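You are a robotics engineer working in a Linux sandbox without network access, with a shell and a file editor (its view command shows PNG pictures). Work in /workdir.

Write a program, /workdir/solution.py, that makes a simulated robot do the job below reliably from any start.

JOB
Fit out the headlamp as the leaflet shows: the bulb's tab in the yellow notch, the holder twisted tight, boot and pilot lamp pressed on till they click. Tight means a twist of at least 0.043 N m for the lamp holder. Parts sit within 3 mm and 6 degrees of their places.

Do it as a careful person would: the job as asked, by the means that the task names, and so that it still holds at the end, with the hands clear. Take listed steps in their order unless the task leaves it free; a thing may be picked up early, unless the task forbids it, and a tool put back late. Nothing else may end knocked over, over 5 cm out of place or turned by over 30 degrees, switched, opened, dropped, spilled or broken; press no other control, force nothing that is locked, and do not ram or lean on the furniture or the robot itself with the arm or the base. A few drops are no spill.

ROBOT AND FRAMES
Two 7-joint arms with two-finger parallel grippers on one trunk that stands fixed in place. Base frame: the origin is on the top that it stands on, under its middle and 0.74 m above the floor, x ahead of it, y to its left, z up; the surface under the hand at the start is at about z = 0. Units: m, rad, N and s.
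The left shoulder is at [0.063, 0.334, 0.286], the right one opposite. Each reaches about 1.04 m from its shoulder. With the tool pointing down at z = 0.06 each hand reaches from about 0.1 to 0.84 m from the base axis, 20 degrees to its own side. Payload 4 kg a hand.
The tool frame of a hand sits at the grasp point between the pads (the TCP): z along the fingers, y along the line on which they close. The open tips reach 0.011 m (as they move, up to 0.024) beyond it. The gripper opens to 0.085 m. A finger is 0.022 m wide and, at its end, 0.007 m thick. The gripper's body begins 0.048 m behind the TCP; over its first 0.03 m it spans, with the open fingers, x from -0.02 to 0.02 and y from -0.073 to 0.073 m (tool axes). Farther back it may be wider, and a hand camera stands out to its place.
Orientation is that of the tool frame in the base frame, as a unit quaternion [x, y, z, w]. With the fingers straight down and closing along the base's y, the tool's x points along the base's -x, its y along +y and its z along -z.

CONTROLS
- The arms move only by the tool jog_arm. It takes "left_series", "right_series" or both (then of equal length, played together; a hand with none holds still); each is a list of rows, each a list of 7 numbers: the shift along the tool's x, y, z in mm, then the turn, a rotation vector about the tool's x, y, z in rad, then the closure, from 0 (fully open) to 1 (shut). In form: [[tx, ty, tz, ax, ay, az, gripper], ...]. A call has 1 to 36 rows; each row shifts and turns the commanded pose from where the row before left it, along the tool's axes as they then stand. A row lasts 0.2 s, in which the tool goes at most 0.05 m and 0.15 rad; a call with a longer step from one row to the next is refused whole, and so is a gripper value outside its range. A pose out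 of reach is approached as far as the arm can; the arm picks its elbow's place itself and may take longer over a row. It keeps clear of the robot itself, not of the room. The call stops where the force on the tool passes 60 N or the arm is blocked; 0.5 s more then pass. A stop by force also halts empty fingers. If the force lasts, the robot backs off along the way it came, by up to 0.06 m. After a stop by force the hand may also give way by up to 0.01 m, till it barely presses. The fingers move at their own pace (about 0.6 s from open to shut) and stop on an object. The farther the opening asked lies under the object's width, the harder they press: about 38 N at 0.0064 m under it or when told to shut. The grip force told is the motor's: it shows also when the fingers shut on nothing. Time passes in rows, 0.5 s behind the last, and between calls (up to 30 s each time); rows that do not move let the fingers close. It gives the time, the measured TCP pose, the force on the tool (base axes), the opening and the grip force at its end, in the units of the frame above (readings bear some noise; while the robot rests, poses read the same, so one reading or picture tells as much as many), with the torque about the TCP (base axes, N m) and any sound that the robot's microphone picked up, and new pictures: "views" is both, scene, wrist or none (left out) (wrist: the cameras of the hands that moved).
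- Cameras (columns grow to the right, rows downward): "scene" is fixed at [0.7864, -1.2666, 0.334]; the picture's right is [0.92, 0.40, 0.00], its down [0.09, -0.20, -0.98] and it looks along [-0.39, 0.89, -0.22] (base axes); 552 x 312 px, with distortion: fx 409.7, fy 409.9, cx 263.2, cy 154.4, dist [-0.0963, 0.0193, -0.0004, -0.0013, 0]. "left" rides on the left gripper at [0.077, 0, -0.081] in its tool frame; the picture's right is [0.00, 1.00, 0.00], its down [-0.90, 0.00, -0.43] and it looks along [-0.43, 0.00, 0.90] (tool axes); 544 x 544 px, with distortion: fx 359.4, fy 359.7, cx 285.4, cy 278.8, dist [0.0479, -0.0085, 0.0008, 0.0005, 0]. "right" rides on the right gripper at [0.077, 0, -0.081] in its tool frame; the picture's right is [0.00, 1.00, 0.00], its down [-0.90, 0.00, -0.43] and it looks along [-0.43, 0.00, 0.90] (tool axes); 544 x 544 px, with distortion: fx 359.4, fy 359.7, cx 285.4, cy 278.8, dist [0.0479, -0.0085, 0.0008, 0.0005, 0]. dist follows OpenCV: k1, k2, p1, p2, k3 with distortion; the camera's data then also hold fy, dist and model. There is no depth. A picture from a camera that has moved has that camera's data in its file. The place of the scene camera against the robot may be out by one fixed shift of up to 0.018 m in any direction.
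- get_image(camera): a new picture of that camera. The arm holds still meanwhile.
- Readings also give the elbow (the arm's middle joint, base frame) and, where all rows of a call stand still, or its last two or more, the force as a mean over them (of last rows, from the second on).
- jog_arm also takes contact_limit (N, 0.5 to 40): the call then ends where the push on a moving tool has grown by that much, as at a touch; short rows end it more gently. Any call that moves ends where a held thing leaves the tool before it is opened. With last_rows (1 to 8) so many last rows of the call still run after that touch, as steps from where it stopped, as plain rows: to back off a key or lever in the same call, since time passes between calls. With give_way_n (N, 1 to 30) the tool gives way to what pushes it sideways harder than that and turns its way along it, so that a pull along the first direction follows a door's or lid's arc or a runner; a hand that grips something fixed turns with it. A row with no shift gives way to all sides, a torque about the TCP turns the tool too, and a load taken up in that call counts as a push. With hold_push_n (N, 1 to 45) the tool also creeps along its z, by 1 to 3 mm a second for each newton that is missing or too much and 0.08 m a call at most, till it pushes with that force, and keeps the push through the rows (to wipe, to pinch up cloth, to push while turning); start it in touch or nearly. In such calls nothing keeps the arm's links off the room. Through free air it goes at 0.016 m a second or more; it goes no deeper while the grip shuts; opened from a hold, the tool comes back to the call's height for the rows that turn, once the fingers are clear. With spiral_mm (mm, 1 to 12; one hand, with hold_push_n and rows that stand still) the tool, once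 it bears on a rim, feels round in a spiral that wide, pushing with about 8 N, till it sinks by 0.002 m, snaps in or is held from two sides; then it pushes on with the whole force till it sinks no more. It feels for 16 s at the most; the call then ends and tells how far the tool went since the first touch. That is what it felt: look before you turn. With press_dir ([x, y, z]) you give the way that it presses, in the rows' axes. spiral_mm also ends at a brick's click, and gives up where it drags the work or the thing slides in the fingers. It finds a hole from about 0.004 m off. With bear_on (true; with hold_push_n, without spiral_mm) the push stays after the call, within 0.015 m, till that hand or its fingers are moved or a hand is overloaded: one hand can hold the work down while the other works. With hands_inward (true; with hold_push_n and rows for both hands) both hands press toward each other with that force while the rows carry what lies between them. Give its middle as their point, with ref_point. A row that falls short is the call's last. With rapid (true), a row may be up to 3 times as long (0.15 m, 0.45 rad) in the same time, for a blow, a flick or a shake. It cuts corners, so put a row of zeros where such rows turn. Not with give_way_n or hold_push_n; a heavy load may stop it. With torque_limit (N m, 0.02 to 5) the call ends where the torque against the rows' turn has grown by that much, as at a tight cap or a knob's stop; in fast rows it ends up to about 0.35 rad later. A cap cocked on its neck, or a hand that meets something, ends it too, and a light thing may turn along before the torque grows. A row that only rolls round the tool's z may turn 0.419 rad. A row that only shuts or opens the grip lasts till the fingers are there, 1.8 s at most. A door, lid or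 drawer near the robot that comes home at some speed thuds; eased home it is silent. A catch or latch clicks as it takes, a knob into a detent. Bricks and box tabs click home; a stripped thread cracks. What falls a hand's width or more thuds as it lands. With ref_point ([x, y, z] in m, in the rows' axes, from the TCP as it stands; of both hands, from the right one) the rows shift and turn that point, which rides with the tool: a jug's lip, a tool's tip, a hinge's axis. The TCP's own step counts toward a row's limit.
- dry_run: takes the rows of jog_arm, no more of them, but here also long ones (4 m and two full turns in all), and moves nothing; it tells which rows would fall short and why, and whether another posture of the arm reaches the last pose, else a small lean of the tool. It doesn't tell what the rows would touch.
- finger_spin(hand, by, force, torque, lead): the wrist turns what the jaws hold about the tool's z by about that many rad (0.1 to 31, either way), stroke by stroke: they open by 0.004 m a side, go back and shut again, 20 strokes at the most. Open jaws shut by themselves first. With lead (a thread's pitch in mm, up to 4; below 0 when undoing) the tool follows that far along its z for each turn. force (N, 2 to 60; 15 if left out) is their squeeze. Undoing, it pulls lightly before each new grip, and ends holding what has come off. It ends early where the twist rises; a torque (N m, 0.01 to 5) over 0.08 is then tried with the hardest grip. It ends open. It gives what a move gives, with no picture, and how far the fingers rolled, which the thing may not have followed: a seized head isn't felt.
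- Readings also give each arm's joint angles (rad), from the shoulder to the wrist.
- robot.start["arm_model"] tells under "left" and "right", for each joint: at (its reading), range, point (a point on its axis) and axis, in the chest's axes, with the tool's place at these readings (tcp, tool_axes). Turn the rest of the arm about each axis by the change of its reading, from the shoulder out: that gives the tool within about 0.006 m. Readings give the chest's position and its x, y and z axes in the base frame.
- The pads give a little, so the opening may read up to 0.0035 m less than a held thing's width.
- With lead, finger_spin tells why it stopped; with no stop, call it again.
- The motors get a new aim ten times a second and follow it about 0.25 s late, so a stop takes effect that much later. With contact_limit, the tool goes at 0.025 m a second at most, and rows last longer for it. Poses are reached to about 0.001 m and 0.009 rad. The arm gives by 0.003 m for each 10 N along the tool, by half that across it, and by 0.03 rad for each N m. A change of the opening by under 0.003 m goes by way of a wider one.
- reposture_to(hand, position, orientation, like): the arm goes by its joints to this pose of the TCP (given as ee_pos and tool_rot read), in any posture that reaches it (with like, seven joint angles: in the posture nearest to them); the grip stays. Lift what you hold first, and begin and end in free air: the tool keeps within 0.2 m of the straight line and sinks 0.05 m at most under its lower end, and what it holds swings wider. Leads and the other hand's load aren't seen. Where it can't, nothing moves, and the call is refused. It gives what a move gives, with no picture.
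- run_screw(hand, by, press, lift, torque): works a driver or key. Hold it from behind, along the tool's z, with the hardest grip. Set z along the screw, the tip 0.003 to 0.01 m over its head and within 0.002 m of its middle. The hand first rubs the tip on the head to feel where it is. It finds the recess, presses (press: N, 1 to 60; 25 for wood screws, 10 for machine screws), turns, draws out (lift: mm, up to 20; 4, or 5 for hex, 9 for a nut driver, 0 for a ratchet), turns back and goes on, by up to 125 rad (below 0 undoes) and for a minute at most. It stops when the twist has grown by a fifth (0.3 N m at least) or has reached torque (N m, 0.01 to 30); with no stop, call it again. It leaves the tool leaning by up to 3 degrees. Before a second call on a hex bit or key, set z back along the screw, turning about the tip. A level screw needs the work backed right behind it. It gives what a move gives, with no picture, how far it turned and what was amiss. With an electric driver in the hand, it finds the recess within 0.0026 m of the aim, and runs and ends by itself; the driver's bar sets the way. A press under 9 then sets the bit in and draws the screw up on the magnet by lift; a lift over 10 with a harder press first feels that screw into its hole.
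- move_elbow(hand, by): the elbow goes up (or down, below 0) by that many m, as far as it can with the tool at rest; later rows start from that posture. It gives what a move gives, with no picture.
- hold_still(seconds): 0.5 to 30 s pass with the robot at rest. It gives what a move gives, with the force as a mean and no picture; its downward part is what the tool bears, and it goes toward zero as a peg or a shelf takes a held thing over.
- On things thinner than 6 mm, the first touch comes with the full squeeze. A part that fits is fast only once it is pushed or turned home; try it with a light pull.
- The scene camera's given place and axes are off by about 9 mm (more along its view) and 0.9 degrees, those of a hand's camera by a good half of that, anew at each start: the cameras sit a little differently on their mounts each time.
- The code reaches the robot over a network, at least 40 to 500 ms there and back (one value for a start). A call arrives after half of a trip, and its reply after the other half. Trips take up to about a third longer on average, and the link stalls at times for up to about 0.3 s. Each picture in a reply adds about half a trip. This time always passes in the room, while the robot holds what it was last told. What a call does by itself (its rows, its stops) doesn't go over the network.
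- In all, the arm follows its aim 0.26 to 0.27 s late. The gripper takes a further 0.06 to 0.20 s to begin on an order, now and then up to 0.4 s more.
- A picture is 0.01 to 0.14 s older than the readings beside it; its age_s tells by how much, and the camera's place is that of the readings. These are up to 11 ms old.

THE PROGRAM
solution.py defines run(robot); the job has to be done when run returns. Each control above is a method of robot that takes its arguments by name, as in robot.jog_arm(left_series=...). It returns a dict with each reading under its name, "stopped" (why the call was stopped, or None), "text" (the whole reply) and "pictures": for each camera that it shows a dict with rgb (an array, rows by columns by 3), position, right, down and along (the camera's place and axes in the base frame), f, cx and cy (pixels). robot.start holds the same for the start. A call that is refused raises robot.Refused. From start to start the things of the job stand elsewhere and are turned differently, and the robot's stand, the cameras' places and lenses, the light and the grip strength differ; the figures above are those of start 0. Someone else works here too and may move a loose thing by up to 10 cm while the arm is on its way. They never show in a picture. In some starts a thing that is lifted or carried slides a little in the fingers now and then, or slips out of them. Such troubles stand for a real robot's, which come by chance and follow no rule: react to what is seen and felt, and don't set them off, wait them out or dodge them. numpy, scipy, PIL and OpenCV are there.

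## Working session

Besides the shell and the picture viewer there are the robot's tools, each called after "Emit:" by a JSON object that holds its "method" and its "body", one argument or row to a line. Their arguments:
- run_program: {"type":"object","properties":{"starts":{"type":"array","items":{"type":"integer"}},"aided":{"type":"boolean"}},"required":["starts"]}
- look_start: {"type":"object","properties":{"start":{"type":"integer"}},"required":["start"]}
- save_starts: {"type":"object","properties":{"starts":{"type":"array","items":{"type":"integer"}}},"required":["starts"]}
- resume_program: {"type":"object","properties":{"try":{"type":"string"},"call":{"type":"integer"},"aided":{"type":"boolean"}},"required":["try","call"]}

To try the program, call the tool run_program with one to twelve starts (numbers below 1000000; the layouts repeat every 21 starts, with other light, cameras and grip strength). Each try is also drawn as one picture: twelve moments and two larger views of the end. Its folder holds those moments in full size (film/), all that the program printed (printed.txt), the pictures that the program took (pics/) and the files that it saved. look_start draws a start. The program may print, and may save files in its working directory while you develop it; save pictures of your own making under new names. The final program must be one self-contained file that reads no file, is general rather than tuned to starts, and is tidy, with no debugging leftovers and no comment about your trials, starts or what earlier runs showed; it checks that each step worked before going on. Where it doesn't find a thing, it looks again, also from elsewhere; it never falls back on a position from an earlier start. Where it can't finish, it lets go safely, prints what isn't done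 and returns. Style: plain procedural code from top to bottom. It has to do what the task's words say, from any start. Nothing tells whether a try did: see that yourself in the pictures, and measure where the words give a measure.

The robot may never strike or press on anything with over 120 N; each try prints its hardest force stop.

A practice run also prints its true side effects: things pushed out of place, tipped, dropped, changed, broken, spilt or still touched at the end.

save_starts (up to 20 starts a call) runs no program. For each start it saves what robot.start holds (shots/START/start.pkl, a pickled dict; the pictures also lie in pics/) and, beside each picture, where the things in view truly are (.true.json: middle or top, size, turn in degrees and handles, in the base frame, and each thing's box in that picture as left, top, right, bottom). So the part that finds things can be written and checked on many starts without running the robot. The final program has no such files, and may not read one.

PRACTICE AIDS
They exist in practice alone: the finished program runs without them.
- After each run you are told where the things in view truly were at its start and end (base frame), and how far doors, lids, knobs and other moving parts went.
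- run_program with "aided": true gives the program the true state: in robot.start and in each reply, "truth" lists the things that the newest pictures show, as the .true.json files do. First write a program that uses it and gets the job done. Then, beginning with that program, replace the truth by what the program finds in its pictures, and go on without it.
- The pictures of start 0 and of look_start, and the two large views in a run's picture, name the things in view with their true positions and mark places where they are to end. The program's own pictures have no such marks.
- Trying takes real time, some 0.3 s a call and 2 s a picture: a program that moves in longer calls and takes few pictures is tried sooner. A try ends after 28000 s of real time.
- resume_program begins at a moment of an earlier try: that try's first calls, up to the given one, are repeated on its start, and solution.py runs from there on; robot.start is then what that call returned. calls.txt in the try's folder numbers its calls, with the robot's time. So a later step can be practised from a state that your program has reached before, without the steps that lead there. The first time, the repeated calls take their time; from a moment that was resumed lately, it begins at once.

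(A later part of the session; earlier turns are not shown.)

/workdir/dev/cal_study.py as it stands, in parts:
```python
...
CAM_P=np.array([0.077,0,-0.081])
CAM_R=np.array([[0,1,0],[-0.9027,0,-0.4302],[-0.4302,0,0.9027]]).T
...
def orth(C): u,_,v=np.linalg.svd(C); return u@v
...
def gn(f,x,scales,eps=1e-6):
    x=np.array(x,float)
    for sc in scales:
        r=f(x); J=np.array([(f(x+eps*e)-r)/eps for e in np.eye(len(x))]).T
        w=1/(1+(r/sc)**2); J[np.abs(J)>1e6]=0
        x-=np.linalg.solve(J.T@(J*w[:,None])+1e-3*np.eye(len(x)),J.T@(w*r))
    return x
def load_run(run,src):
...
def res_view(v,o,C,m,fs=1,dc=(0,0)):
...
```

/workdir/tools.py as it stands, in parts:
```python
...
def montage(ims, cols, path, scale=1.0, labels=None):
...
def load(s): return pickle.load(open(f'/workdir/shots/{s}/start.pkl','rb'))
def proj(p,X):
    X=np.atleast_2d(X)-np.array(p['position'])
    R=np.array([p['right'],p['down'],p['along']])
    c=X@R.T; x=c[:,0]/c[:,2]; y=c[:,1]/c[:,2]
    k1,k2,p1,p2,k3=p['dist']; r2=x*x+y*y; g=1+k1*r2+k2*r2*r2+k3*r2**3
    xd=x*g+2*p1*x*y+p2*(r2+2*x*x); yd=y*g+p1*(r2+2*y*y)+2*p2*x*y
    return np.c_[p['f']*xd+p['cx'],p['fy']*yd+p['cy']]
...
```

View /workdir/tmp/a.png

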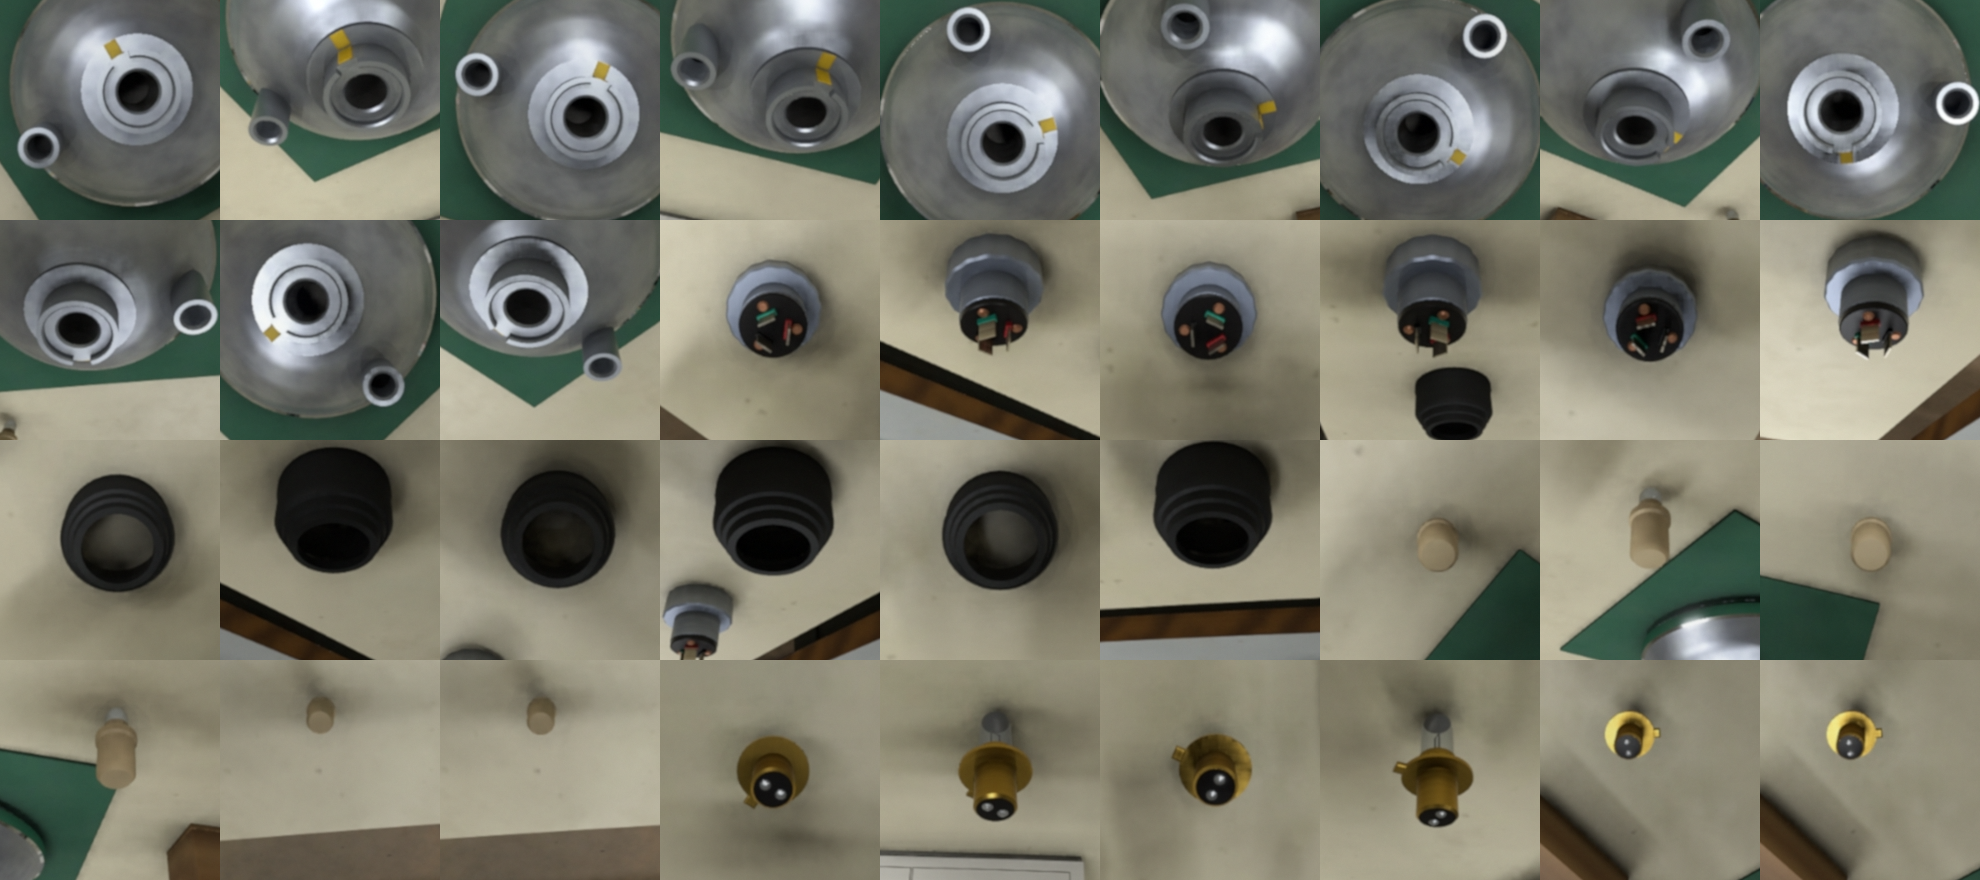

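```bash
cd /workdir; cat > dev/prof.py <<'E'
from cal_study import *
V=load_run('runs/006_start0','tool')
TC=-CAM_R.T@CAM_P
# full BA with per view noise: alternate
m=np.array([0.474,-0.502,-0.785,0.095,0.095,0.003,0.003])
free=[]
for v in V:
    g=lambda y: res_view(v,v['o']+y[:3],Rot.from_rotvec(y[3:]).as_matrix()@v['C'],m)
    y=gn(g,np.zeros(6),[5,3,2,1,.5,.3,.3]); free.append((v['o']+y[:3],Rot.from_rotvec(y[3:]).as_matrix()@v['C']))
def he(x):
    r=[]; Q=Rot.from_rotvec([0,0,x[8]]).as_matrix(); c=np.array([*m[:2],0])
    for v,(o,C) in zip(V,free):
        o=c+Q@(o-c)+[x[6],x[7],0]; C=Q@C
        R=Rot.from_quat(v['s']['right_tool_rot']).as_matrix()
        Rt=C@(CAM_R@Rot.from_rotvec(x[3:6]).as_matrix()).T
        r+=[*((o-Rt@(CAM_P+x[:3])-v['s']['right_ee_pos'])/0.0002),*(Rot.from_matrix(Rt@R.T).as_rotvec()/0.002)]
    return np.array(r)
x=gn(he,np.zeros(9),[10,10,10]); print(x*1000, he(x).reshape(-1,6).std(0))
np.save('tmp/mount0.npy',x[:6])
E
cd dev; ln -sf ../runs runs; ln -sf ../tmp tmp; python3 prof.py
cat > prof2.py <<'E'
from cal_study import *
x=np.load('tmp/mount0.npy')
def views(run,pre):
    out=[]
    for n,r,s in pickle.load(open(run+'/log.pkl','rb')):
        if not n.startswith(pre) or (pre=='h' and n[1]=='e'): continue
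        p=dict(r['pictures']['right']); R=Rot.from_quat(s['right_tool_rot']).as_matrix()
        C=R@orth(CAM_R)@Rot.from_rotvec(x[3:]).as_matrix()
        p.update(position=s['right_ee_pos']+R@(CAM_P+x[:3]),right=C[:,0],down=C[:,1],along=C[:,2]); out.append(p)
    return out
def grads(p):
    im=np.log(p['rgb'].astype(np.float32)+15); im=cv2.GaussianBlur(im,(0,0),0.6)
    return cv2.Sobel(im,cv2.CV_32F,1,0,ksize=1),cv2.Sobel(im,cv2.CV_32F,0,1,ksize=1)
def score(P,G,c,rs,zs):
    a=np.linspace(0,2*np.pi,48,endpoint=False)
    r,z,a=np.meshgrid(rs,zs,a); S=0
    for p,(gx,gy) in zip(P,G):
        f=lambda a: proj(p,np.c_[(c[0]+r*np.cos(a)).ravel(),(c[1]+r*np.sin(a)).ravel(),z.ravel()])
        u=f(a); t=f(a+0.01)-u; t/=np.linalg.norm(t,axis=1)[:,None]+1e-9
        u=u.astype(np.float32).reshape(-1,48,2)
        sx=np.concatenate([cv2.remap(gx,u[i:i+30000],None,cv2.INTER_LINEAR) for i in range(0,len(u),30000)]).reshape(-1,3); sy=np.concatenate([cv2.remap(gy,u[i:i+30000],None,cv2.INTER_LINEAR) for i in range(0,len(u),30000)]).reshape(-1,3)
        S=S+np.sqrt(np.linalg.norm(sx*t[:,1:]-sy*t[:,:1],axis=1)).reshape(r.shape).mean(2)
    return S/len(P)
def rzmap(name,P,c,rmax,z0,z1):
    G=[grads(p) for p in P]
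    rs=np.arange(0.001,rmax,0.0005); zs=np.arange(z0,z1,0.001)
    from scipy.optimize import minimize
    c=minimize(lambda c:-np.sort(score(P,G,c/1000,rs,zs).ravel())[-15:].mean(),np.array(c)*1000,method='Nelder-Mead',options=dict(xatol=0.03,fatol=1,initial_simplex=np.array(c)*1000+[[0,0],[.5,0],[0,.5]])).x/1000
    rs=np.arange(0.0002,rmax,0.0002); zs=np.arange(z0,z1,0.0002)
    S=score(P,G,c,rs,zs)
    from scipy.ndimage import maximum_filter
    pk=np.argwhere((S==maximum_filter(S,7))&(S>S.min()+0.5*(S.max()-S.min())))
    print(name,c,[(round(rs[j]*1000,1),round(zs[i]*1000,1),round(float(S[i,j]),2)) for i,j in pk])
    im=cv2.applyColorMap(((S-S.min())/(S.max()-S.min())*255).astype(np.uint8),cv2.COLORMAP_TURBO)[::-1,:,::-1]
    return cv2.resize(np.ascontiguousarray(im),None,fx=3,fy=3)
if __name__=='__main__':
    R=['runs/007_start0','runs/005_start0']
    get=lambda pre:[v for r in R for v in views(r,pre) if v['position'][2]<0.23]
    H=get('h'); y=np.radians(-48)
    ims=[rzmap('neck',H,[0.479,-0.502],0.03,0.045,0.075),rzmap('sock',H,[0.479+0.052*np.cos(y),-0.502+0.052*np.sin(y)],0.012,0.04,0.065),
    rzmap('holder',get('lamp holder'),[0.626,-0.691],0.025,-0.002,0.042),rzmap('boot',get('dust boot'),[0.682,-0.61],0.027,-0.002,0.034),
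    rzmap('pilot',get('pilot'),[0.324,-0.538],0.011,-0.002,0.04),rzmap('bulb',get('headlamp bulb'),[0.354,-0.269],0.018,-0.002,0.055)]
    montage(ims,6,'tmp/a.png',0.7)
E
time python3 prof2.py | sed 's/np.float64//g'
```

```text
[ 1.2417  0.6924 -3.1218 -5.6442 -9.6115 -1.6993  0.0666  0.2072 -2.0489] [1.0292 1.4347 1.4938 0.4845 0.8014 0.3885]
neck [ 0.4788 -0.5017] [((8.6), (65.4), 1.06)]
sock [ 0.5125 -0.539 ] [((5.4), (60.2), 0.87), ((9.2), (61.4), 0.73)]
holder [ 0.6259 -0.6914] [((0.2), (16.8), 0.55), ((2.4), (18.4), 0.56), ((0.2), (25.4), 0.71), ((0.2), (27.4), 0.56), ((1.4), (28.8), 0.53), ((13.2), (29.8), 0.88), ((7.4), (32.4), 0.56), ((5.8), (32.8), 0.54), ((3.2), (34.8), 0.53), ((8.4), (35.2), 0.55), ((6.4), (36.0), 0.57), ((3.8), (37.8), 0.56), ((2.4), (38.6), 0.53), ((0.2), (40.4), 0.54), ((5.0), (40.6), 0.67)]
boot [ 0.6825 -0.6095] [((24.6), (0.6), 0.61), ((24.0), (18.6), 0.61), ((22.6), (22.4), 0.64), ((22.0), (24.2), 0.63), ((20.4), (26.6), 0.6), ((18.4), (28.0), 0.58), ((19.4), (28.0), 0.57), ((17.0), (30.0), 0.6), ((14.0), (30.4), 0.72)]
pilot [ 0.3238 -0.538 ] [((5.8), (-2.0), 0.28), ((3.6), (0.8), 0.29), ((8.2), (2.0), 0.26), ((0.2), (4.0), 0.29), ((5.4), (5.0), 0.29), ((7.8), (5.4), 0.25), ((4.2), (8.2), 0.3), ((8.6), (16.6), 0.38), ((7.8), (21.0), 0.34), ((7.8), (27.4), 0.31), ((7.4), (35.8), 0.41), ((6.2), (37.2), 0.41)]
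bulb [ 0.3528 -0.2692] [((13.6), (34.8), 0.69), ((6.4), (51.6), 0.97)]
real	1m37.801s
user	1m35.153s
sys	0m2.864s
```

View /workdir/tmp/a.png

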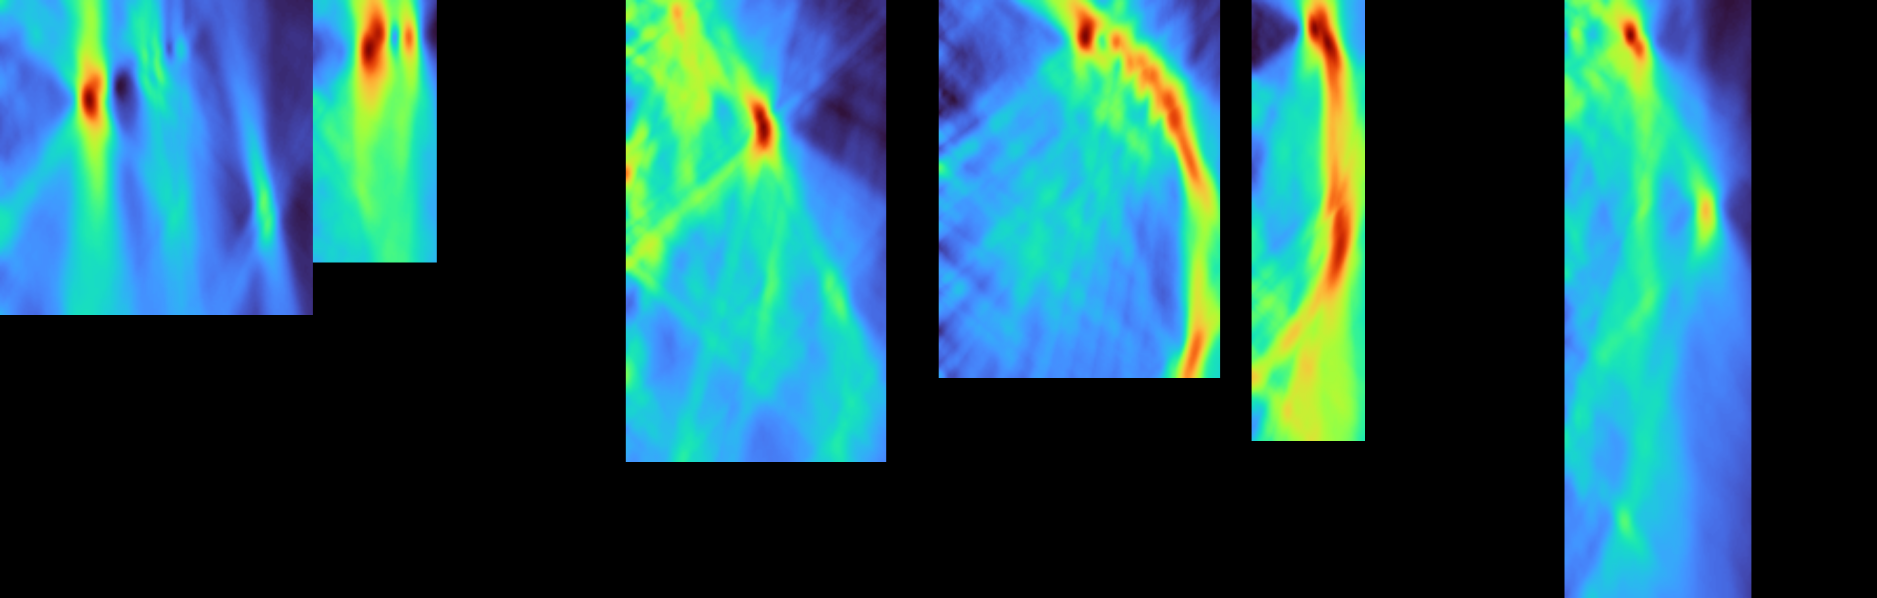

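```bash
cd /workdir; cat > dev/lib1.py <<'E'
import numpy as np, cv2, pickle, math
from scipy.spatial.transform import Rotation as Rot
np.set_printoptions(suppress=True,linewidth=200,precision=4)
CAM_P=np.array([0.077,0,-0.081])
CAM_R=np.array([[0,1,0],[-0.9027,0,-0.4302],[-0.4302,0,0.9027]]).T
class S: pass
st=S(); st.log=[]
def init(robot,hand):
    st.robot=robot; st.hand=hand; st.r=robot.start; st.grip=0.0; sync()
    st.T={t['name']:t for t in robot.start.get('truth',[])}
def rd(k): return st.r[st.hand+'_'+k]
def pose(): return np.array(rd('ee_pos')),Rot.from_quat(rd('tool_rot')).as_matrix()
def sync(): st.cmd=pose()
def down(yaw): return Rot.from_euler('z',yaw).as_matrix()@np.diag([-1.,1,-1])
def base_xy(): return np.array([0.06,-0.33 if st.hand=='right' else 0.33])
def azim(p): d=np.array(p[:2])-base_xy(); return math.atan2(d[1],d[0])
def yaw_of(R):
    q=Rot.from_matrix(R@np.diag([-1.,1,-1])).as_quat(); return 2*math.atan2(q[2],q[3])
def wrapto(a,lo): return (a-lo)%(2*np.pi)+lo
def ori(yaw,pitch=0,roll=0): return Rot.from_euler('ZYX',[yaw,pitch,roll]).as_matrix()@np.diag([-1.,1,-1])
def rows_to(p0,R0,p,R,grip,step=0.04,astep=0.14):
    j7=rd('joint angles')[6]*(1 if st.hand=='right' else -1)
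    y0=wrapto(yaw_of(R0),azim(p0)+j7); y1=wrapto(yaw_of(R),azim(p))
    l0=Rot.from_matrix(down(y0).T@R0).as_rotvec(); l1=Rot.from_matrix(down(y1).T@R).as_rotvec()
    n=max(1,int(math.ceil(max(np.linalg.norm(p-p0)/step,math.hypot(y1-y0,np.linalg.norm(l1-l0))/astep))))
    rows=[];Rc=R0
    for i in range(1,n+1):
        t=i/n; Rn=down(y0+(y1-y0)*t)@Rot.from_rotvec(l0+(l1-l0)*t).as_matrix()
        rows.append([round(float(v),6) for v in [*(Rc.T@(p-p0)/n*1000),*Rot.from_matrix(Rc.T@Rn).as_rotvec(),grip]]); Rc=Rn
    return rows
SKIP=('left_','right_','chest','time_s')
def report(tag):
    r=st.r; p,R=pose()
    extra=[l for l in r['text'].split('\n') if not l.startswith(SKIP) and 'joints allow' not in l and not l.startswith('truth')]
    print(tag,'t',r['time_s'],'p',np.round(p*1000,1),'yaw %.1f'%np.degrees(yaw_of(R)),'z',np.round(R[:2,2],3),'F',rd('ft_force'),'M',rd('ft_torque'),'op',rd('opening'),rd('gripper_force'),r['stopped'],extra if extra else '')
def jog(rows,**kw):
    st.r=st.robot.jog_arm(**{st.hand+'_series':rows},**kw); return st.r
def move(p,R=None,grip=None,step=0.04,astep=0.14,**kw):
    if grip is not None: st.grip=grip
    if R is None: R=st.cmd[1]
    p=np.array(p,float)
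    rows=rows_to(*st.cmd,p,R,st.grip,step,astep)
    while len(rows)>36:
        jog(rows[:36]); rows=rows[36:]
    jog(rows,**kw); st.cmd=(p,R)
    q,Q=pose()
    if st.r['stopped'] or np.linalg.norm(q-p)>0.004: sync()
    report('move err %s %s'%(np.round((q-p)*1000,1),np.round(Rot.from_matrix(Q@R.T).as_rotvec()*1000)))
    return st.r
def settle(p,R=None,tol=0.00035,n=8):
    p=np.array(p,float); move(p,R)
    for i in range(n):
        e=pose()[0]-p
        if np.linalg.norm(e[:2])<tol: break
        d=-0.3*e; jog([[*map(float,st.cmd[1].T@d*1000),0,0,0,st.grip]]); print('   settle',np.round((pose()[0]-p)*1000,1))
def grip(w,n=1):
    st.grip=float(np.clip(1-w/0.085,0,1)); jog([[0,0,0,0,0,0,st.grip]]*n); report('grip')
def still(n,**kw):
    jog([[0,0,0,0,0,0,st.grip]]*n,**kw); sync(); report('still %s'%kw)
def view(target,yaw,pitch,d,roll=0):
    R=ori(yaw,pitch,roll); C=R@CAM_R
    return np.array(target)-C[:,2]*d-R@CAM_P,R
def snap(name,cam=None,show=()):
    r=st.robot.get_image(camera=cam or st.hand)
    st.log.append((name,r,st.r))
    for t in r.get('truth',[]):
        st.T[t['name']]=t
        if t['name'] in show: print('   TRUTH',name,{k:v for k,v in t.items() if k not in('box','size')})
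    return r
def dump(): pickle.dump(st.log,open('log.pkl','wb'))
E
cat > dev/e1.py <<'E'
def run(robot):
    init(robot,'right')
    H=np.array([0.4788,-0.5017]); hy=np.radians(-47.9)
    b=np.array([0.3528,-0.2692]); tab=np.radians(102-90)
    show=('headlamp','headlamp bulb')
    yaw=tab+np.pi
    move([*b,0.2],down(yaw),grip=0.5)
    settle([*b,0.10]); snap('above',show=show)
    settle([*b,0.064]); snap('at',show=show)
    grip(0.008); snap('held',show=show)
    move([*b,0.15]); snap('lift',show=show)
    move([*H,0.15],down(hy+np.pi/2)); snap('over',show=show)
    settle([*H,0.135]); snap('over2',show=show)
    settle([*H,0.112]); snap('in',show=show)
    still(5,hold_push_n=4); snap('push',show=show)
    still(5,hold_push_n=4); snap('push',show=show)
    grip(0.03); snap('open',show=show)
    move([*H,0.13]); snap('up',show=show)
    dump()
E
cat dev/lib1.py dev/e1.py > solution.py
cat > show.py <<'E'
import sys
from tools import *
run=sys.argv[1]; cols=int(sys.argv[2]); sc=float(sys.argv[3]); crop=[int(a) for a in sys.argv[4].split(',')] if len(sys.argv)>4 else None
L=pickle.load(open(run+'/log.pkl','rb'))
ims=[list(r['pictures'].values())[0]['rgb'] for n,r,_ in L]
if crop: ims=[i[crop[1]:crop[3],crop[0]:crop[2]] for i in ims]
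montage([cv2.resize(i,None,fx=sc,fy=sc,interpolation=cv2.INTER_CUBIC if sc>1 else cv2.INTER_AREA) for i in ims],cols,'tmp/a.png',1,[n for n,_,_ in L])
E
```

```text
(no output)
```

Emit:
{"method": "run_program", "body": {
  "starts": [0],
  "aided": true
}}

```text
start 0: the program ran to its end; ended at 38 s after 39 calls; force stops 0; side effects: none; picture: runs/008_start0/film.png
truly, at the start (base frame, m): headlamp middle [0.479, -0.502, 0.036], turned -48.0 degrees; headlamp bulb middle [0.354, -0.269, 0.026], turned 102.0 degrees; lamp holder middle [0.626, -0.691, 0.02], turned -9.0 degrees; dust boot middle [0.682, -0.61, 0.015], turned -43.0 degrees; pilot lamp middle [0.324, -0.538, 0.019], turned -86.0 degrees; lamp block middle [0.311, -0.382, 0.02], turned -45.0 degrees; leaflet middle [0.604, -0.235, 0.133], turned -47.0 degrees
truly, at the end (base frame, m): headlamp middle [0.479, -0.502, 0.036], turned -48.0 degrees; headlamp bulb middle [0.478, -0.503, 0.059], turned -48.0 degrees; lamp holder middle [0.626, -0.691, 0.02], turned -9.0 degrees; dust boot middle [0.682, -0.61, 0.015], turned -43.0 degrees; pilot lamp middle [0.324, -0.538, 0.019], turned -86.0 degrees; lamp block middle [0.311, -0.382, 0.02], turned -45.0 degrees; leaflet middle [0.604, -0.235, 0.133], turned -47.0 degrees
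4, 0.3, -0.5] M [-0.01, 0.01, 0.01] op 0.0147 38.4 None 
   TRUTH over2 {'name': 'headlamp', 'centre': [0.479, -0.502, 0.036], 'yaw': -48.0, 'tilt': 0, 'foot_top_z': [0.003, 0.07]}
   TRUTH over2 {'name': 'headlamp bulb', 'centre': [0.478, -0.503, 0.097], 'yaw': -48.0, 'tilt': 0, 'foot_top_z': [0.071, 0.123]}
move err [ 0.7  0.1 -0.8] [ 3. -3. -0.] t 25.0 p [ 479.5 -501.6  111.2] yaw 42.1 z [0.003 0.003] F [-0.2, -0.2, 0.4] M [-0.02, -0.01, -0.03] op 0.0147 38.3 None 
   settle [0.4 0.6 0.3]
   settle [0.4 0.6 0.2]
   settle [0.4 0.6 0.2]
   settle [-0.5 -0.2  0.1]
   settle [-0.5 -0.1  0.1]
   settle [ 0.8  0.5 -0.1]
   settle [-0.4 -0.1 -0.3]
   settle [ 0.  -1.2  0. ]
   TRUTH in {'name': 'headlamp', 'centre': [0.479, -0.502, 0.036], 'yaw': -48.0, 'tilt': 0, 'foot_top_z': [0.003, 0.07]}
   TRUTH in {'name': 'headlamp bulb', 'centre': [0.478, -0.504, 0.074], 'yaw': -48.0, 'tilt': 0, 'foot_top_z': [0.048, 0.1]}
still {'hold_push_n': 4} t 33.7 p [ 479.1 -502.5  103.6] yaw 42.1 z [0.002 0.001] F [0.2, 0.3, 0.6] M [0.01, 0.03, -0.01] op 0.0147 37.1 None 
   TRUTH push {'name': 'headlamp', 'centre': [0.479, -0.502, 0.036], 'yaw': -48.0, 'tilt': 0, 'foot_top_z': [0.003, 0.07]}
   TRUTH push {'name': 'headlamp bulb', 'centre': [0.478, -0.503, 0.066], 'yaw': -48.0, 'tilt': 0, 'foot_top_z': [0.04, 0.092]}
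still {'hold_push_n': 4} t 35.6 p [ 479.3 -502.3   96.9] yaw 42.1 z [0.004 0.001] F [-0.3, 1.3, 1.8] M [-0.01, -0.01, -0.02] op 0.0147 37.9 None 
   TRUTH push {'name': 'headlamp', 'centre': [0.479, -0.502, 0.036], 'yaw': -48.0, 'tilt': 0, 'foot_top_z': [0.003, 0.07]}
   TRUTH push {'name': 'headlamp bulb', 'centre': [0.478, -0.503, 0.059], 'yaw': -48.0, 'tilt': 0, 'foot_top_z': [0.033, 0.085]}
grip t 36.9 p [ 479.3 -502.2   95.7] yaw 42.2 z [0.004 0.001] F [-0.2, 0.4, -0.5] M [0.01, 0.01, 0.01] op 0.0303 0.1 None 
   TRUTH open {'name': 'headlamp', 'centre': [0.479, -0.502, 0.036], 'yaw': -48.0, 'tilt': 0, 'foot_top_z': [0.003, 0.07]}
   TRUTH open {'name': 'headlamp bulb', 'centre': [0.478, -0.503, 0.059], 'yaw': -48.0, 'tilt': 0, 'foot_top_z': [0.033, 0.085]}
move err [-0.8  1.   0. ] [-1. -3. -0.] t 37.9 p [ 478.  -500.7  130. ] yaw 42.1 z [0.006 0.   ] F [-0.3, -0.8, -0.1] M [0.01, 0.02, 0.03] op 0.0303 0.0 None 
   TRUTH up {'name': 'headlamp', 'centre': [0.479, -0.502, 0.036], 'yaw': -48.0, 'tilt': 0, 'foot_top_z': [0.003, 0.07]}
   TRUTH up {'name': 'headlamp bulb', 'centre': [0.478, -0.503, 0.059], 'yaw': -48.0, 'tilt': 0, 'foot_top_z': [0.033, 0.085]}
```

```bash
cd /workdir; grep -v "'headlamp'," runs/008_start0/printed.txt | head -48 | cut -c1-190; python3 show.py runs/008_start0 4 1.5 125,190,445,480
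```

```text
move err [-1.   0.4 -1. ] [-0.  4.  5.] t 5.5 p [ 351.8 -268.8  199. ] yaw 192.3 z [-0.004 -0.   ] F [0.3, 0.5, 1.0] M [-0.01, 0.01, 0.01] op 0.0424 0.1 None 
move err [2.4 1.2 0.1] [-0.  4.  1.] t 6.9 p [ 355.2 -268.   100.1] yaw 192.1 z [-0.004 -0.   ] F [0.4, 0.3, -0.2] M [-0.01, -0.01, 0.04] op 0.0424 0.1 None 
   settle [1.3 0.6 0.4]
   settle [0.  0.1 0.5]
   TRUTH above {'name': 'headlamp bulb', 'centre': [0.354, -0.269, 0.026], 'yaw': 102.0, 'tilt': 0, 'foot_top_z': [0.0, 0.052]}
move err [-0.7 -0.3 -0.5] [2. 4. 1.] t 9.6 p [ 352.1 -269.5   63.5] yaw 192.0 z [-0.004  0.002] F [0.1, -0.6, 0.2] M [-0.02, -0.01, 0.03] op 0.0424 0.1 None 
   settle [-0.9 -0.6  0. ]
   settle [-0.9 -0.6 -0.1]
   settle [-0.9 -0.6 -0.1]
   settle [-0.8 -0.6 -0.1]
   settle [-0.8 -0.6 -0.1]
   settle [ 0.2 -0.1 -0.2]
   TRUTH at {'name': 'headlamp bulb', 'centre': [0.354, -0.269, 0.026], 'yaw': 102.0, 'tilt': 0, 'foot_top_z': [0.0, 0.052]}
grip t 16.7 p [ 352.8 -269.3   63.7] yaw 192.1 z [-0.002  0.002] F [-0.2, -0.2, 0.9] M [0.01, -0.05, 0.0] op 0.0147 37.6 None 
   TRUTH held {'name': 'headlamp bulb', 'centre': [0.354, -0.269, 0.026], 'yaw': 102.0, 'tilt': 0, 'foot_top_z': [0.0, 0.052]}
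move err [-1.4 -2.  -1. ] [2. 2. 1.] t 18.2 p [ 351.4 -271.2  149. ] yaw 192.1 z [-0.002  0.002] F [0.6, -0.2, -0.4] M [0.01, 0.04, -0.01] op 0.0147 38.3 None 
   TRUTH lift {'name': 'headlamp bulb', 'centre': [0.353, -0.271, 0.111], 'yaw': 102.0, 'tilt': 0, 'foot_top_z': [0.085, 0.137]}
move err [-0.3 -0.4  0.1] [ 3. -3. -3.] t 22.9 p [ 478.5 -502.1  150.1] yaw 41.9 z [0.003 0.003] F [-0.1, -1.4, -0.4] M [0.01, 0.0, 0.0] op 0.0147 37.8 None 
   TRUTH over {'name': 'headlamp bulb', 'centre': [0.477, -0.503, 0.112], 'yaw': -48.0, 'tilt': 0, 'foot_top_z': [0.086, 0.138]}
move err [ 0.3  0.1 -0.4] [ 1. -2.  2.] t 24.0 p [ 479.1 -501.6  134.6] yaw 42.2 z [0.002 0.001] F [-0.4, 0.3, -0.5] M [-0.01, 0.01, 0.01] op 0.0147 38.4 None 
   TRUTH over2 {'name': 'headlamp bulb', 'centre': [0.478, -0.503, 0.097], 'yaw': -48.0, 'tilt': 0, 'foot_top_z': [0.071, 0.123]}
move err [ 0.7  0.1 -0.8] [ 3. -3. -0.] t 25.0 p [ 479.5 -501.6  111.2] yaw 42.1 z [0.003 0.003] F [-0.2, -0.2, 0.4] M [-0.02, -0.01, -0.03] op 0.0147 38.3 None 
   settle [0.4 0.6 0.3]
   settle [0.4 0.6 0.2]
   settle [0.4 0.6 0.2]
   settle [-0.5 -0.2  0.1]
   settle [-0.5 -0.1  0.1]
   settle [ 0.8  0.5 -0.1]
   settle [-0.4 -0.1 -0.3]
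   settle [ 0.  -1.2  0. ]
   TRUTH in {'name': 'headlamp bulb', 'centre': [0.478, -0.504, 0.074], 'yaw': -48.0, 'tilt': 0, 'foot_top_z': [0.048, 0.1]}
still {'hold_push_n': 4} t 33.7 p [ 479.1 -502.5  103.6] yaw 42.1 z [0.002 0.001] F [0.2, 0.3, 0.6] M [0.01, 0.03, -0.01] op 0.0147 37.1 None 
   TRUTH push {'name': 'headlamp bulb', 'centre': [0.478, -0.503, 0.066], 'yaw': -48.0, 'tilt': 0, 'foot_top_z': [0.04, 0.092]}
still {'hold_push_n': 4} t 35.6 p [ 479.3 -502.3   96.9] yaw 42.1 z [0.004 0.001] F [-0.3, 1.3, 1.8] M [-0.01, -0.01, -0.02] op 0.0147 37.9 None 
   TRUTH push {'name': 'headlamp bulb', 'centre': [0.478, -0.503, 0.059], 'yaw': -48.0, 'tilt': 0, 'foot_top_z': [0.033, 0.085]}
grip t 36.9 p [ 479.3 -502.2   95.7] yaw 42.2 z [0.004 0.001] F [-0.2, 0.4, -0.5] M [0.01, 0.01, 0.01] op 0.0303 0.1 None 
   TRUTH open {'name': 'headlamp bulb', 'centre': [0.478, -0.503, 0.059], 'yaw': -48.0, 'tilt': 0, 'foot_top_z': [0.033, 0.085]}
move err [-0.8  1.   0. ] [-1. -3. -0.] t 37.9 p [ 478.  -500.7  130. ] yaw 42.1 z [0.006 0.   ] F [-0.3, -0.8, -0.1] M [0.01, 0.02, 0.03] op 0.0303 0.0 None 
   TRUTH up {'name': 'headlamp bulb', 'centre': [0.478, -0.503, 0.059], 'yaw': -48.0, 'tilt': 0, 'foot_top_z': [0.033, 0.085]}
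```

View /workdir/tmp/a.png

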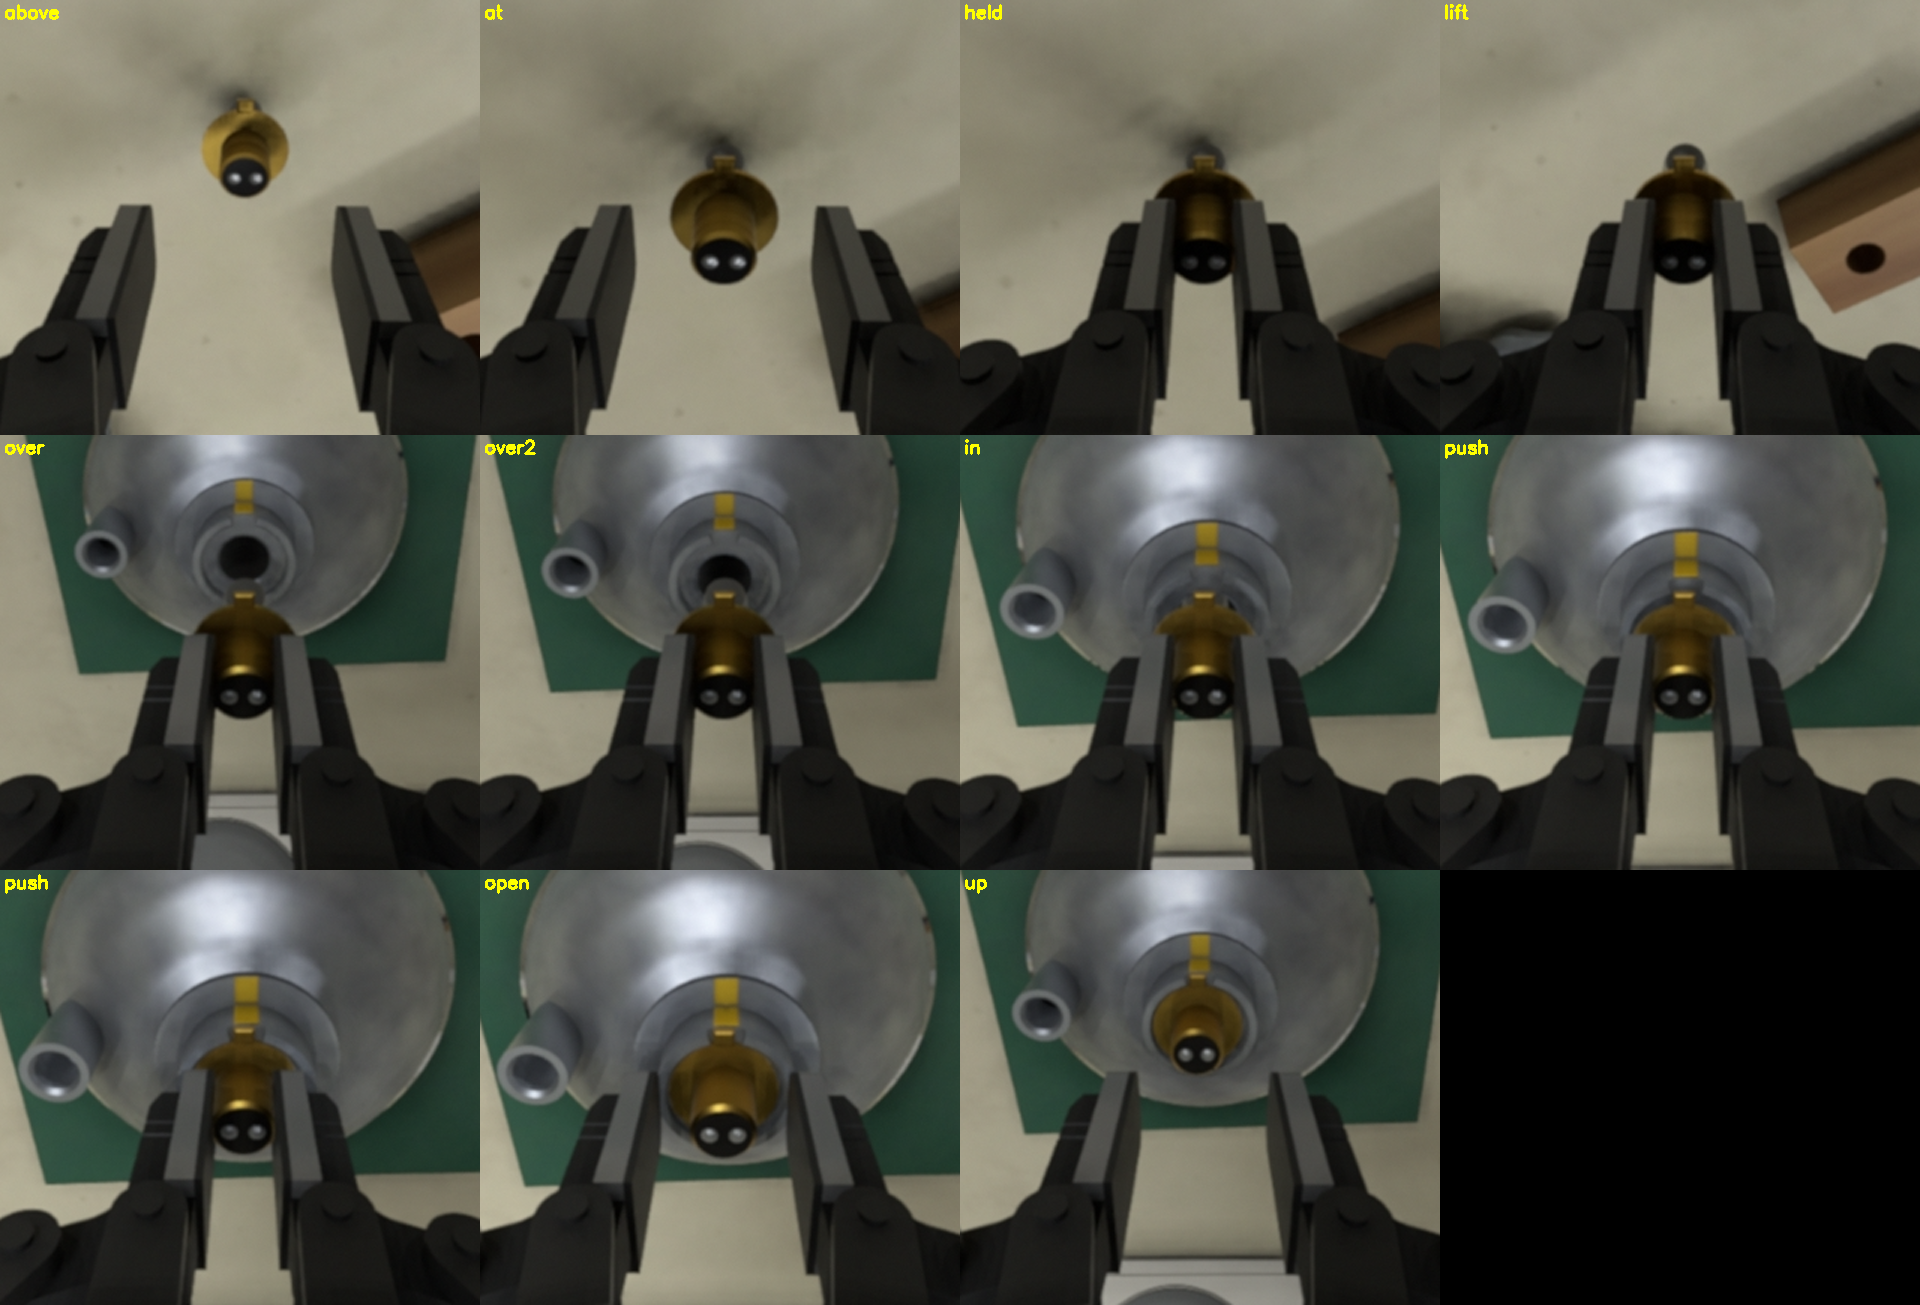

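```bash
cd /workdir; cat > dev/e1.py <<'E'
def run(robot):
    init(robot,'right'); st.grip=1-0.03/0.085
    H=np.array([0.4788,-0.5017]); hy=np.radians(-47.9)
    move([*H,0.16],down(np.radians(45)))
    for d,n in [(0.2,12),(-0.2,12),(0.6,8),(-0.6,8)]:
        p0=pose()[0]; out=[]
        for i in range(n):
            jog([[d,0,0,0,0,0,st.grip]]); out.append(np.round(st.cmd[1].T@(pose()[0]-p0)*1000-[d*(i+1),0,0],1).tolist())
        print(d,out)
    b=np.array([0.6259,-0.6914])
    show=('headlamp','headlamp bulb','lamp holder')
    yaw=np.radians(45)
    move([*b,0.16],down(yaw),grip=1-0.05/0.085)
    move([*b,0.08]); snap('above',show=show)
    move([*b,0.040])
    grip(0.018); snap('held',show=show)
    move([*b,0.16])
    move([*H,0.16],down(np.radians(160))); snap('over',show=show)
    move([*H,0.135]); snap('over2',show=show)
    move([*H,0.116]); snap('in',show=show)
    move([*H,0.085],contact_limit=4,step=0.002); snap('touch',show=show)
    still(8,hold_push_n=8); snap('push',show=show)
    dump()
E
cat dev/lib1.py dev/e1.py > solution.py; tail -3 runs/008_start0/calls.txt
```

```text
37 37.0 s get_image
38 37.9 s jog_arm
39 38.0 s get_image
```

Emit:
{"method": "resume_program", "body": {
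  "try": "008_start0",
  "call": 38,
  "aided": true
}}

```text
start 0: the program ran to its end; ended at 90 s after 58 calls; force stops 0; side effects: head holder is still touched; picture: runs/009_start0/film.png
truly, at the start (base frame, m): headlamp middle [0.479, -0.502, 0.036], turned -48.0 degrees; headlamp bulb middle [0.354, -0.269, 0.026], turned 102.0 degrees; lamp holder middle [0.626, -0.691, 0.02], turned -9.0 degrees; dust boot middle [0.682, -0.61, 0.015], turned -43.0 degrees; pilot lamp middle [0.324, -0.538, 0.019], turned -86.0 degrees; lamp block middle [0.311, -0.382, 0.02], turned -45.0 degrees; leaflet middle [0.604, -0.235, 0.133], turned -47.0 degrees
truly, at the end (base frame, m): headlamp middle [0.479, -0.501, 0.036], turned -48.0 degrees; headlamp bulb middle [0.479, -0.502, 0.059], turned -49.0 degrees; lamp holder middle [0.479, -0.501, 0.082], turned 108.0 degrees; dust boot middle [0.682, -0.61, 0.015], turned -43.0 degrees; pilot lamp middle [0.324, -0.538, 0.019], turned -86.0 degrees; lamp block middle [0.311, -0.382, 0.02], turned -45.0 degrees; leaflet middle [0.604, -0.235, 0.133], turned -47.0 degrees; green lamp lead middle [0.775, -0.824, 0.004]
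lt': 1, 'foot_top_z': [0.118, 0.158]}
move err [ 0.5 -0.6  0.4] [ 2. -2. -3.] t 84.7 p [ 479.3 -502.3  135.4] yaw 159.9 z [0.002 0.002] F [0.7, 0.7, -0.4] M [-0.04, -0.01, 0.05] op 0.0269 36.7 None 
   TRUTH over2 {'name': 'headlamp', 'centre': [0.479, -0.502, 0.036], 'yaw': -48.0, 'tilt': 0, 'foot_top_z': [0.003, 0.07]}
   TRUTH over2 {'name': 'headlamp bulb', 'centre': [0.478, -0.503, 0.059], 'yaw': -48.0, 'tilt': 0, 'foot_top_z': [0.033, 0.085]}
   TRUTH over2 {'name': 'lamp holder', 'centre': [0.479, -0.502, 0.113], 'yaw': 107.0, 'tilt': 1, 'foot_top_z': [0.093, 0.133]}
move err [ 1.4 -0.2 -0.2] [ 2. -2. -3.] t 85.8 p [ 480.2 -501.9  115.8] yaw 159.9 z [0.002 0.002] F [-0.4, 0.4, -0.9] M [-0.01, 0.0, 0.01] op 0.0269 36.8 None 
   TRUTH in {'name': 'headlamp', 'centre': [0.479, -0.502, 0.036], 'yaw': -48.0, 'tilt': 0, 'foot_top_z': [0.003, 0.07]}
   TRUTH in {'name': 'headlamp bulb', 'centre': [0.478, -0.503, 0.059], 'yaw': -48.0, 'tilt': 0, 'foot_top_z': [0.033, 0.085]}
   TRUTH in {'name': 'lamp holder', 'centre': [0.48, -0.502, 0.094], 'yaw': 107.0, 'tilt': 1, 'foot_top_z': [0.073, 0.114]}
move err [ 1.8 -0.4 26.7] [ 2. -2. -3.] t 87.7 p [ 480.6 -502.1  111.7] yaw 159.9 z [0.002 0.002] F [-0.1, -0.4, 0.4] M [0.01, 0.04, -0.02] op 0.0269 37.8 stopped in row 5 (right hand): the force on the tool changed by as much as was asked; the commanded pose now lies on the row's line, as far along as the tool got ["stopped in row 5 (right hand): the force on the tool changed by as much as was asked; the commanded pose now lies on the row's line, as far along as the tool got"]
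   TRUTH touch {'name': 'headlamp', 'centre': [0.479, -0.502, 0.036], 'yaw': -48.0, 'tilt': 0, 'foot_top_z': [0.003, 0.07]}
   TRUTH touch {'name': 'headlamp bulb', 'centre': [0.478, -0.503, 0.059], 'yaw': -48.0, 'tilt': 0, 'foot_top_z': [0.033, 0.085]}
   TRUTH touch {'name': 'lamp holder', 'centre': [0.481, -0.502, 0.089], 'yaw': 107.0, 'tilt': 1, 'foot_top_z': [0.069, 0.109]}
still {'hold_push_n': 8} t 90.1 p [ 479.1 -501.4  103.9] yaw 160.0 z [0.    0.002] F [-3.8, 0.8, 7.8] M [0.01, 0.03, 0.0] op 0.0269 36.8 None 
   TRUTH push {'name': 'headlamp', 'centre': [0.479, -0.501, 0.036], 'yaw': -48.0, 'tilt': 0, 'foot_top_z': [0.003, 0.07]}
   TRUTH push {'name': 'headlamp bulb', 'centre': [0.479, -0.502, 0.059], 'yaw': -49.0, 'tilt': 0, 'foot_top_z': [0.033, 0.085]}
   TRUTH push {'name': 'lamp holder', 'centre': [0.479, -0.501, 0.082], 'yaw': 108.0, 'tilt': 0, 'foot_top_z': [0.062, 0.102]}
```

```bash
ls /workdir/runs
```

```text
002_start1
004_start0
005_start0
006_start0
006_start6
007_start0
008_start0
009_start0
```

```bash
cd /workdir; ls -ld --time-style=full-iso runs/* | cut -c30-; ls -l --time-style=full-iso runs/009_start0 runs/006_start*/log.pkl runs/009_start0/pics/*.png| cut -c24-; grep -v TRUTH runs/009_start0/printed.txt | cut -c1-330 | head -12
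```

```text
 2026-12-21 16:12:47.550844813 +0000 runs/002_start1
 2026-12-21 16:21:32.714866824 +0000 runs/004_start0
 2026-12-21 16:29:55.322887889 +0000 runs/005_start0
 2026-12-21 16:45:07.882926137 +0000 runs/006_start0
 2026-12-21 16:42:52.666920469 +0000 runs/006_start6
 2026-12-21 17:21:33.435017738 +0000 runs/007_start0
 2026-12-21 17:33:05.771046755 +0000 runs/008_start0
 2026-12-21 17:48:00.375084250 +0000 runs/009_start0
t 26767193 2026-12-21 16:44:15.954923960 +0000 runs/006_start0/log.pkl
t 26767215 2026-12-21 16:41:45.454917652 +0000 runs/006_start6/log.pkl
t   305541 1970-01-01 00:00:00.000000000 +0000 runs/009_start0/pics/097_right.png
t   301333 1970-01-01 00:00:00.000000000 +0000 runs/009_start0/pics/100_right.png
t   323968 1970-01-01 00:00:00.000000000 +0000 runs/009_start0/pics/104_right.png
t   322544 1970-01-01 00:00:00.000000000 +0000 runs/009_start0/pics/106_right.png
t   321254 1970-01-01 00:00:00.000000000 +0000 runs/009_start0/pics/109_right.png
t   318966 1970-01-01 00:00:00.000000000 +0000 runs/009_start0/pics/111_right.png
t   317816 1970-01-01 00:00:00.000000000 +0000 runs/009_start0/pics/113_right.png



t    1747 1970-01-01 00:00:00.000000000 +0000 calls.txt
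t    4096 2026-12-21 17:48:00.323084248 +0000 film
t 1095600 1970-01-01 00:00:00.000000000 +0000 film.png
t 6249816 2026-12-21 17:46:01.631079273 +0000 log.pkl
t    4096 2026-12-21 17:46:01.602258696 +0000 pics
t    5428 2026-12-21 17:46:01.623079273 +0000 printed.txt
t    4652 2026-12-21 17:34:59.154583150 +0000 solution.py
move err [0.4 0.5 0. ] [ 1. -2. -4.] t 38.4 p [ 479.2 -501.2  160. ] yaw 44.8 z [0.002 0.001] F [1.3, 0.4, 0.5] M [0.01, 0.02, -0.01] op 0.0304 0.0 None 
0.2 [[-1.0, -0.2, 0.3], [-0.9, -1.1, 0.4], [0.5, -1.8, 0.4], [0.0, -1.7, 0.5], [-0.4, -2.5, 0.5], [-0.6, -2.5, 0.2], [-0.8, -2.5, 0.2], [-1.0, -2.5, 0.2], [-0.2, -2.1, 1.4], [-0.4, -2.0, 1.4], [-0.6, -2.0, 1.4], [-0.3, -2.7, 1.6]]
-0.2 [[0.7, 0.2, -0.3], [0.9, 0.2, -0.2], [1.2, 0.1, -1.1], [0.1, 0.6, -1.4], [0.4, 0.6, -1.4], [0.6, 0.6, -1.4], [0.8, 0.6, -1.4], [0.0, 0.3, -1.4], [0.4, 0.3, -1.3], [0.6, 0.3, -1.4], [0.8, 0.3, -1.4], [-0.6, 0.9, -1.1]]
0.6 [[1.1, -0.6, -0.3], [1.1, -0.2, 0.2], [0.5, -0.3, -0.1], [-0.1, -0.2, 0.0], [0.5, 0.1, 0.0], [1.2, 0.0, -0.1], [0.5, 0.1, -0.2], [1.2, -0.5, -0.1]]
-0.6 [[0.5, -0.0, 0.0], [-0.0, -0.2, 0.1], [-0.5, 0.3, 0.3], [0.1, 0.4, 0.6], [-0.3, -0.1, 0.4], [-0.7, -0.4, -0.6], [0.0, -0.4, -0.6], [-0.8, 0.2, 1.0]]
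move err [ 3.  -1.9 -2.2] [ 5.  4. -4.] t 74.6 p [ 628.9 -693.3  157.8] yaw 44.8 z [-0.004  0.005] F [-0.6, -0.1, -0.9] M [0.05, -0.01, -0.01] op 0.0506 0.2 None 
move err [0.  0.  0.5] [-3. -3. -0.] t 75.6 p [ 625.9 -691.4   80.5] yaw 44.8 z [-0.001  0.002] F [-0.8, 0.1, 0.9] M [0.01, 0.0, -0.01] op 0.0506 0.1 None 
move err [ 1.  -1.9  4.3] [-4. -6.  1.] t 76.7 p [ 626.9 -693.3   44.3] yaw 44.8 z [0.002 0.001] F [0.1, -0.9, 1.6] M [0.02, 0.03, -0.01] op 0.0506 0.0 None 
grip t 78.5 p [ 626.1 -692.    42.3] yaw 44.8 z [-0.003  0.003] F [-0.3, -0.9, 2.0] M [0.02, 0.07, 0.02] op 0.0269 37.1 None 
move err [-2.1  2.4 -3.8] [1. 7. 0.] t 80.0 p [ 623.8 -689.   156.2] yaw 44.8 z [-0.005  0.002] F [-0.5, 0.9, -1.0] M [0.0, 0.06, -0.01] op 0.0269 37.3 None 
move err [0.2 0.8 0.7] [-1. -4. -1.] t 83.6 p [ 479.  -500.9  160.7] yaw 160.0 z [ 0.004 -0.001] F [-0.1, 0.0, -1.4] M [0.03, -0.02, -0.01] op 0.0269 37.5 None 
move err [ 0.5 -0.6  0.4] [ 2. -2. -3.] t 84.7 p [ 479.3 -502.3  135.4] yaw 159.9 z [0.002 0.002] F [0.7, 0.7, -0.4] M [-0.04, -0.01, 0.05] op 0.0269 36.7 None 
```

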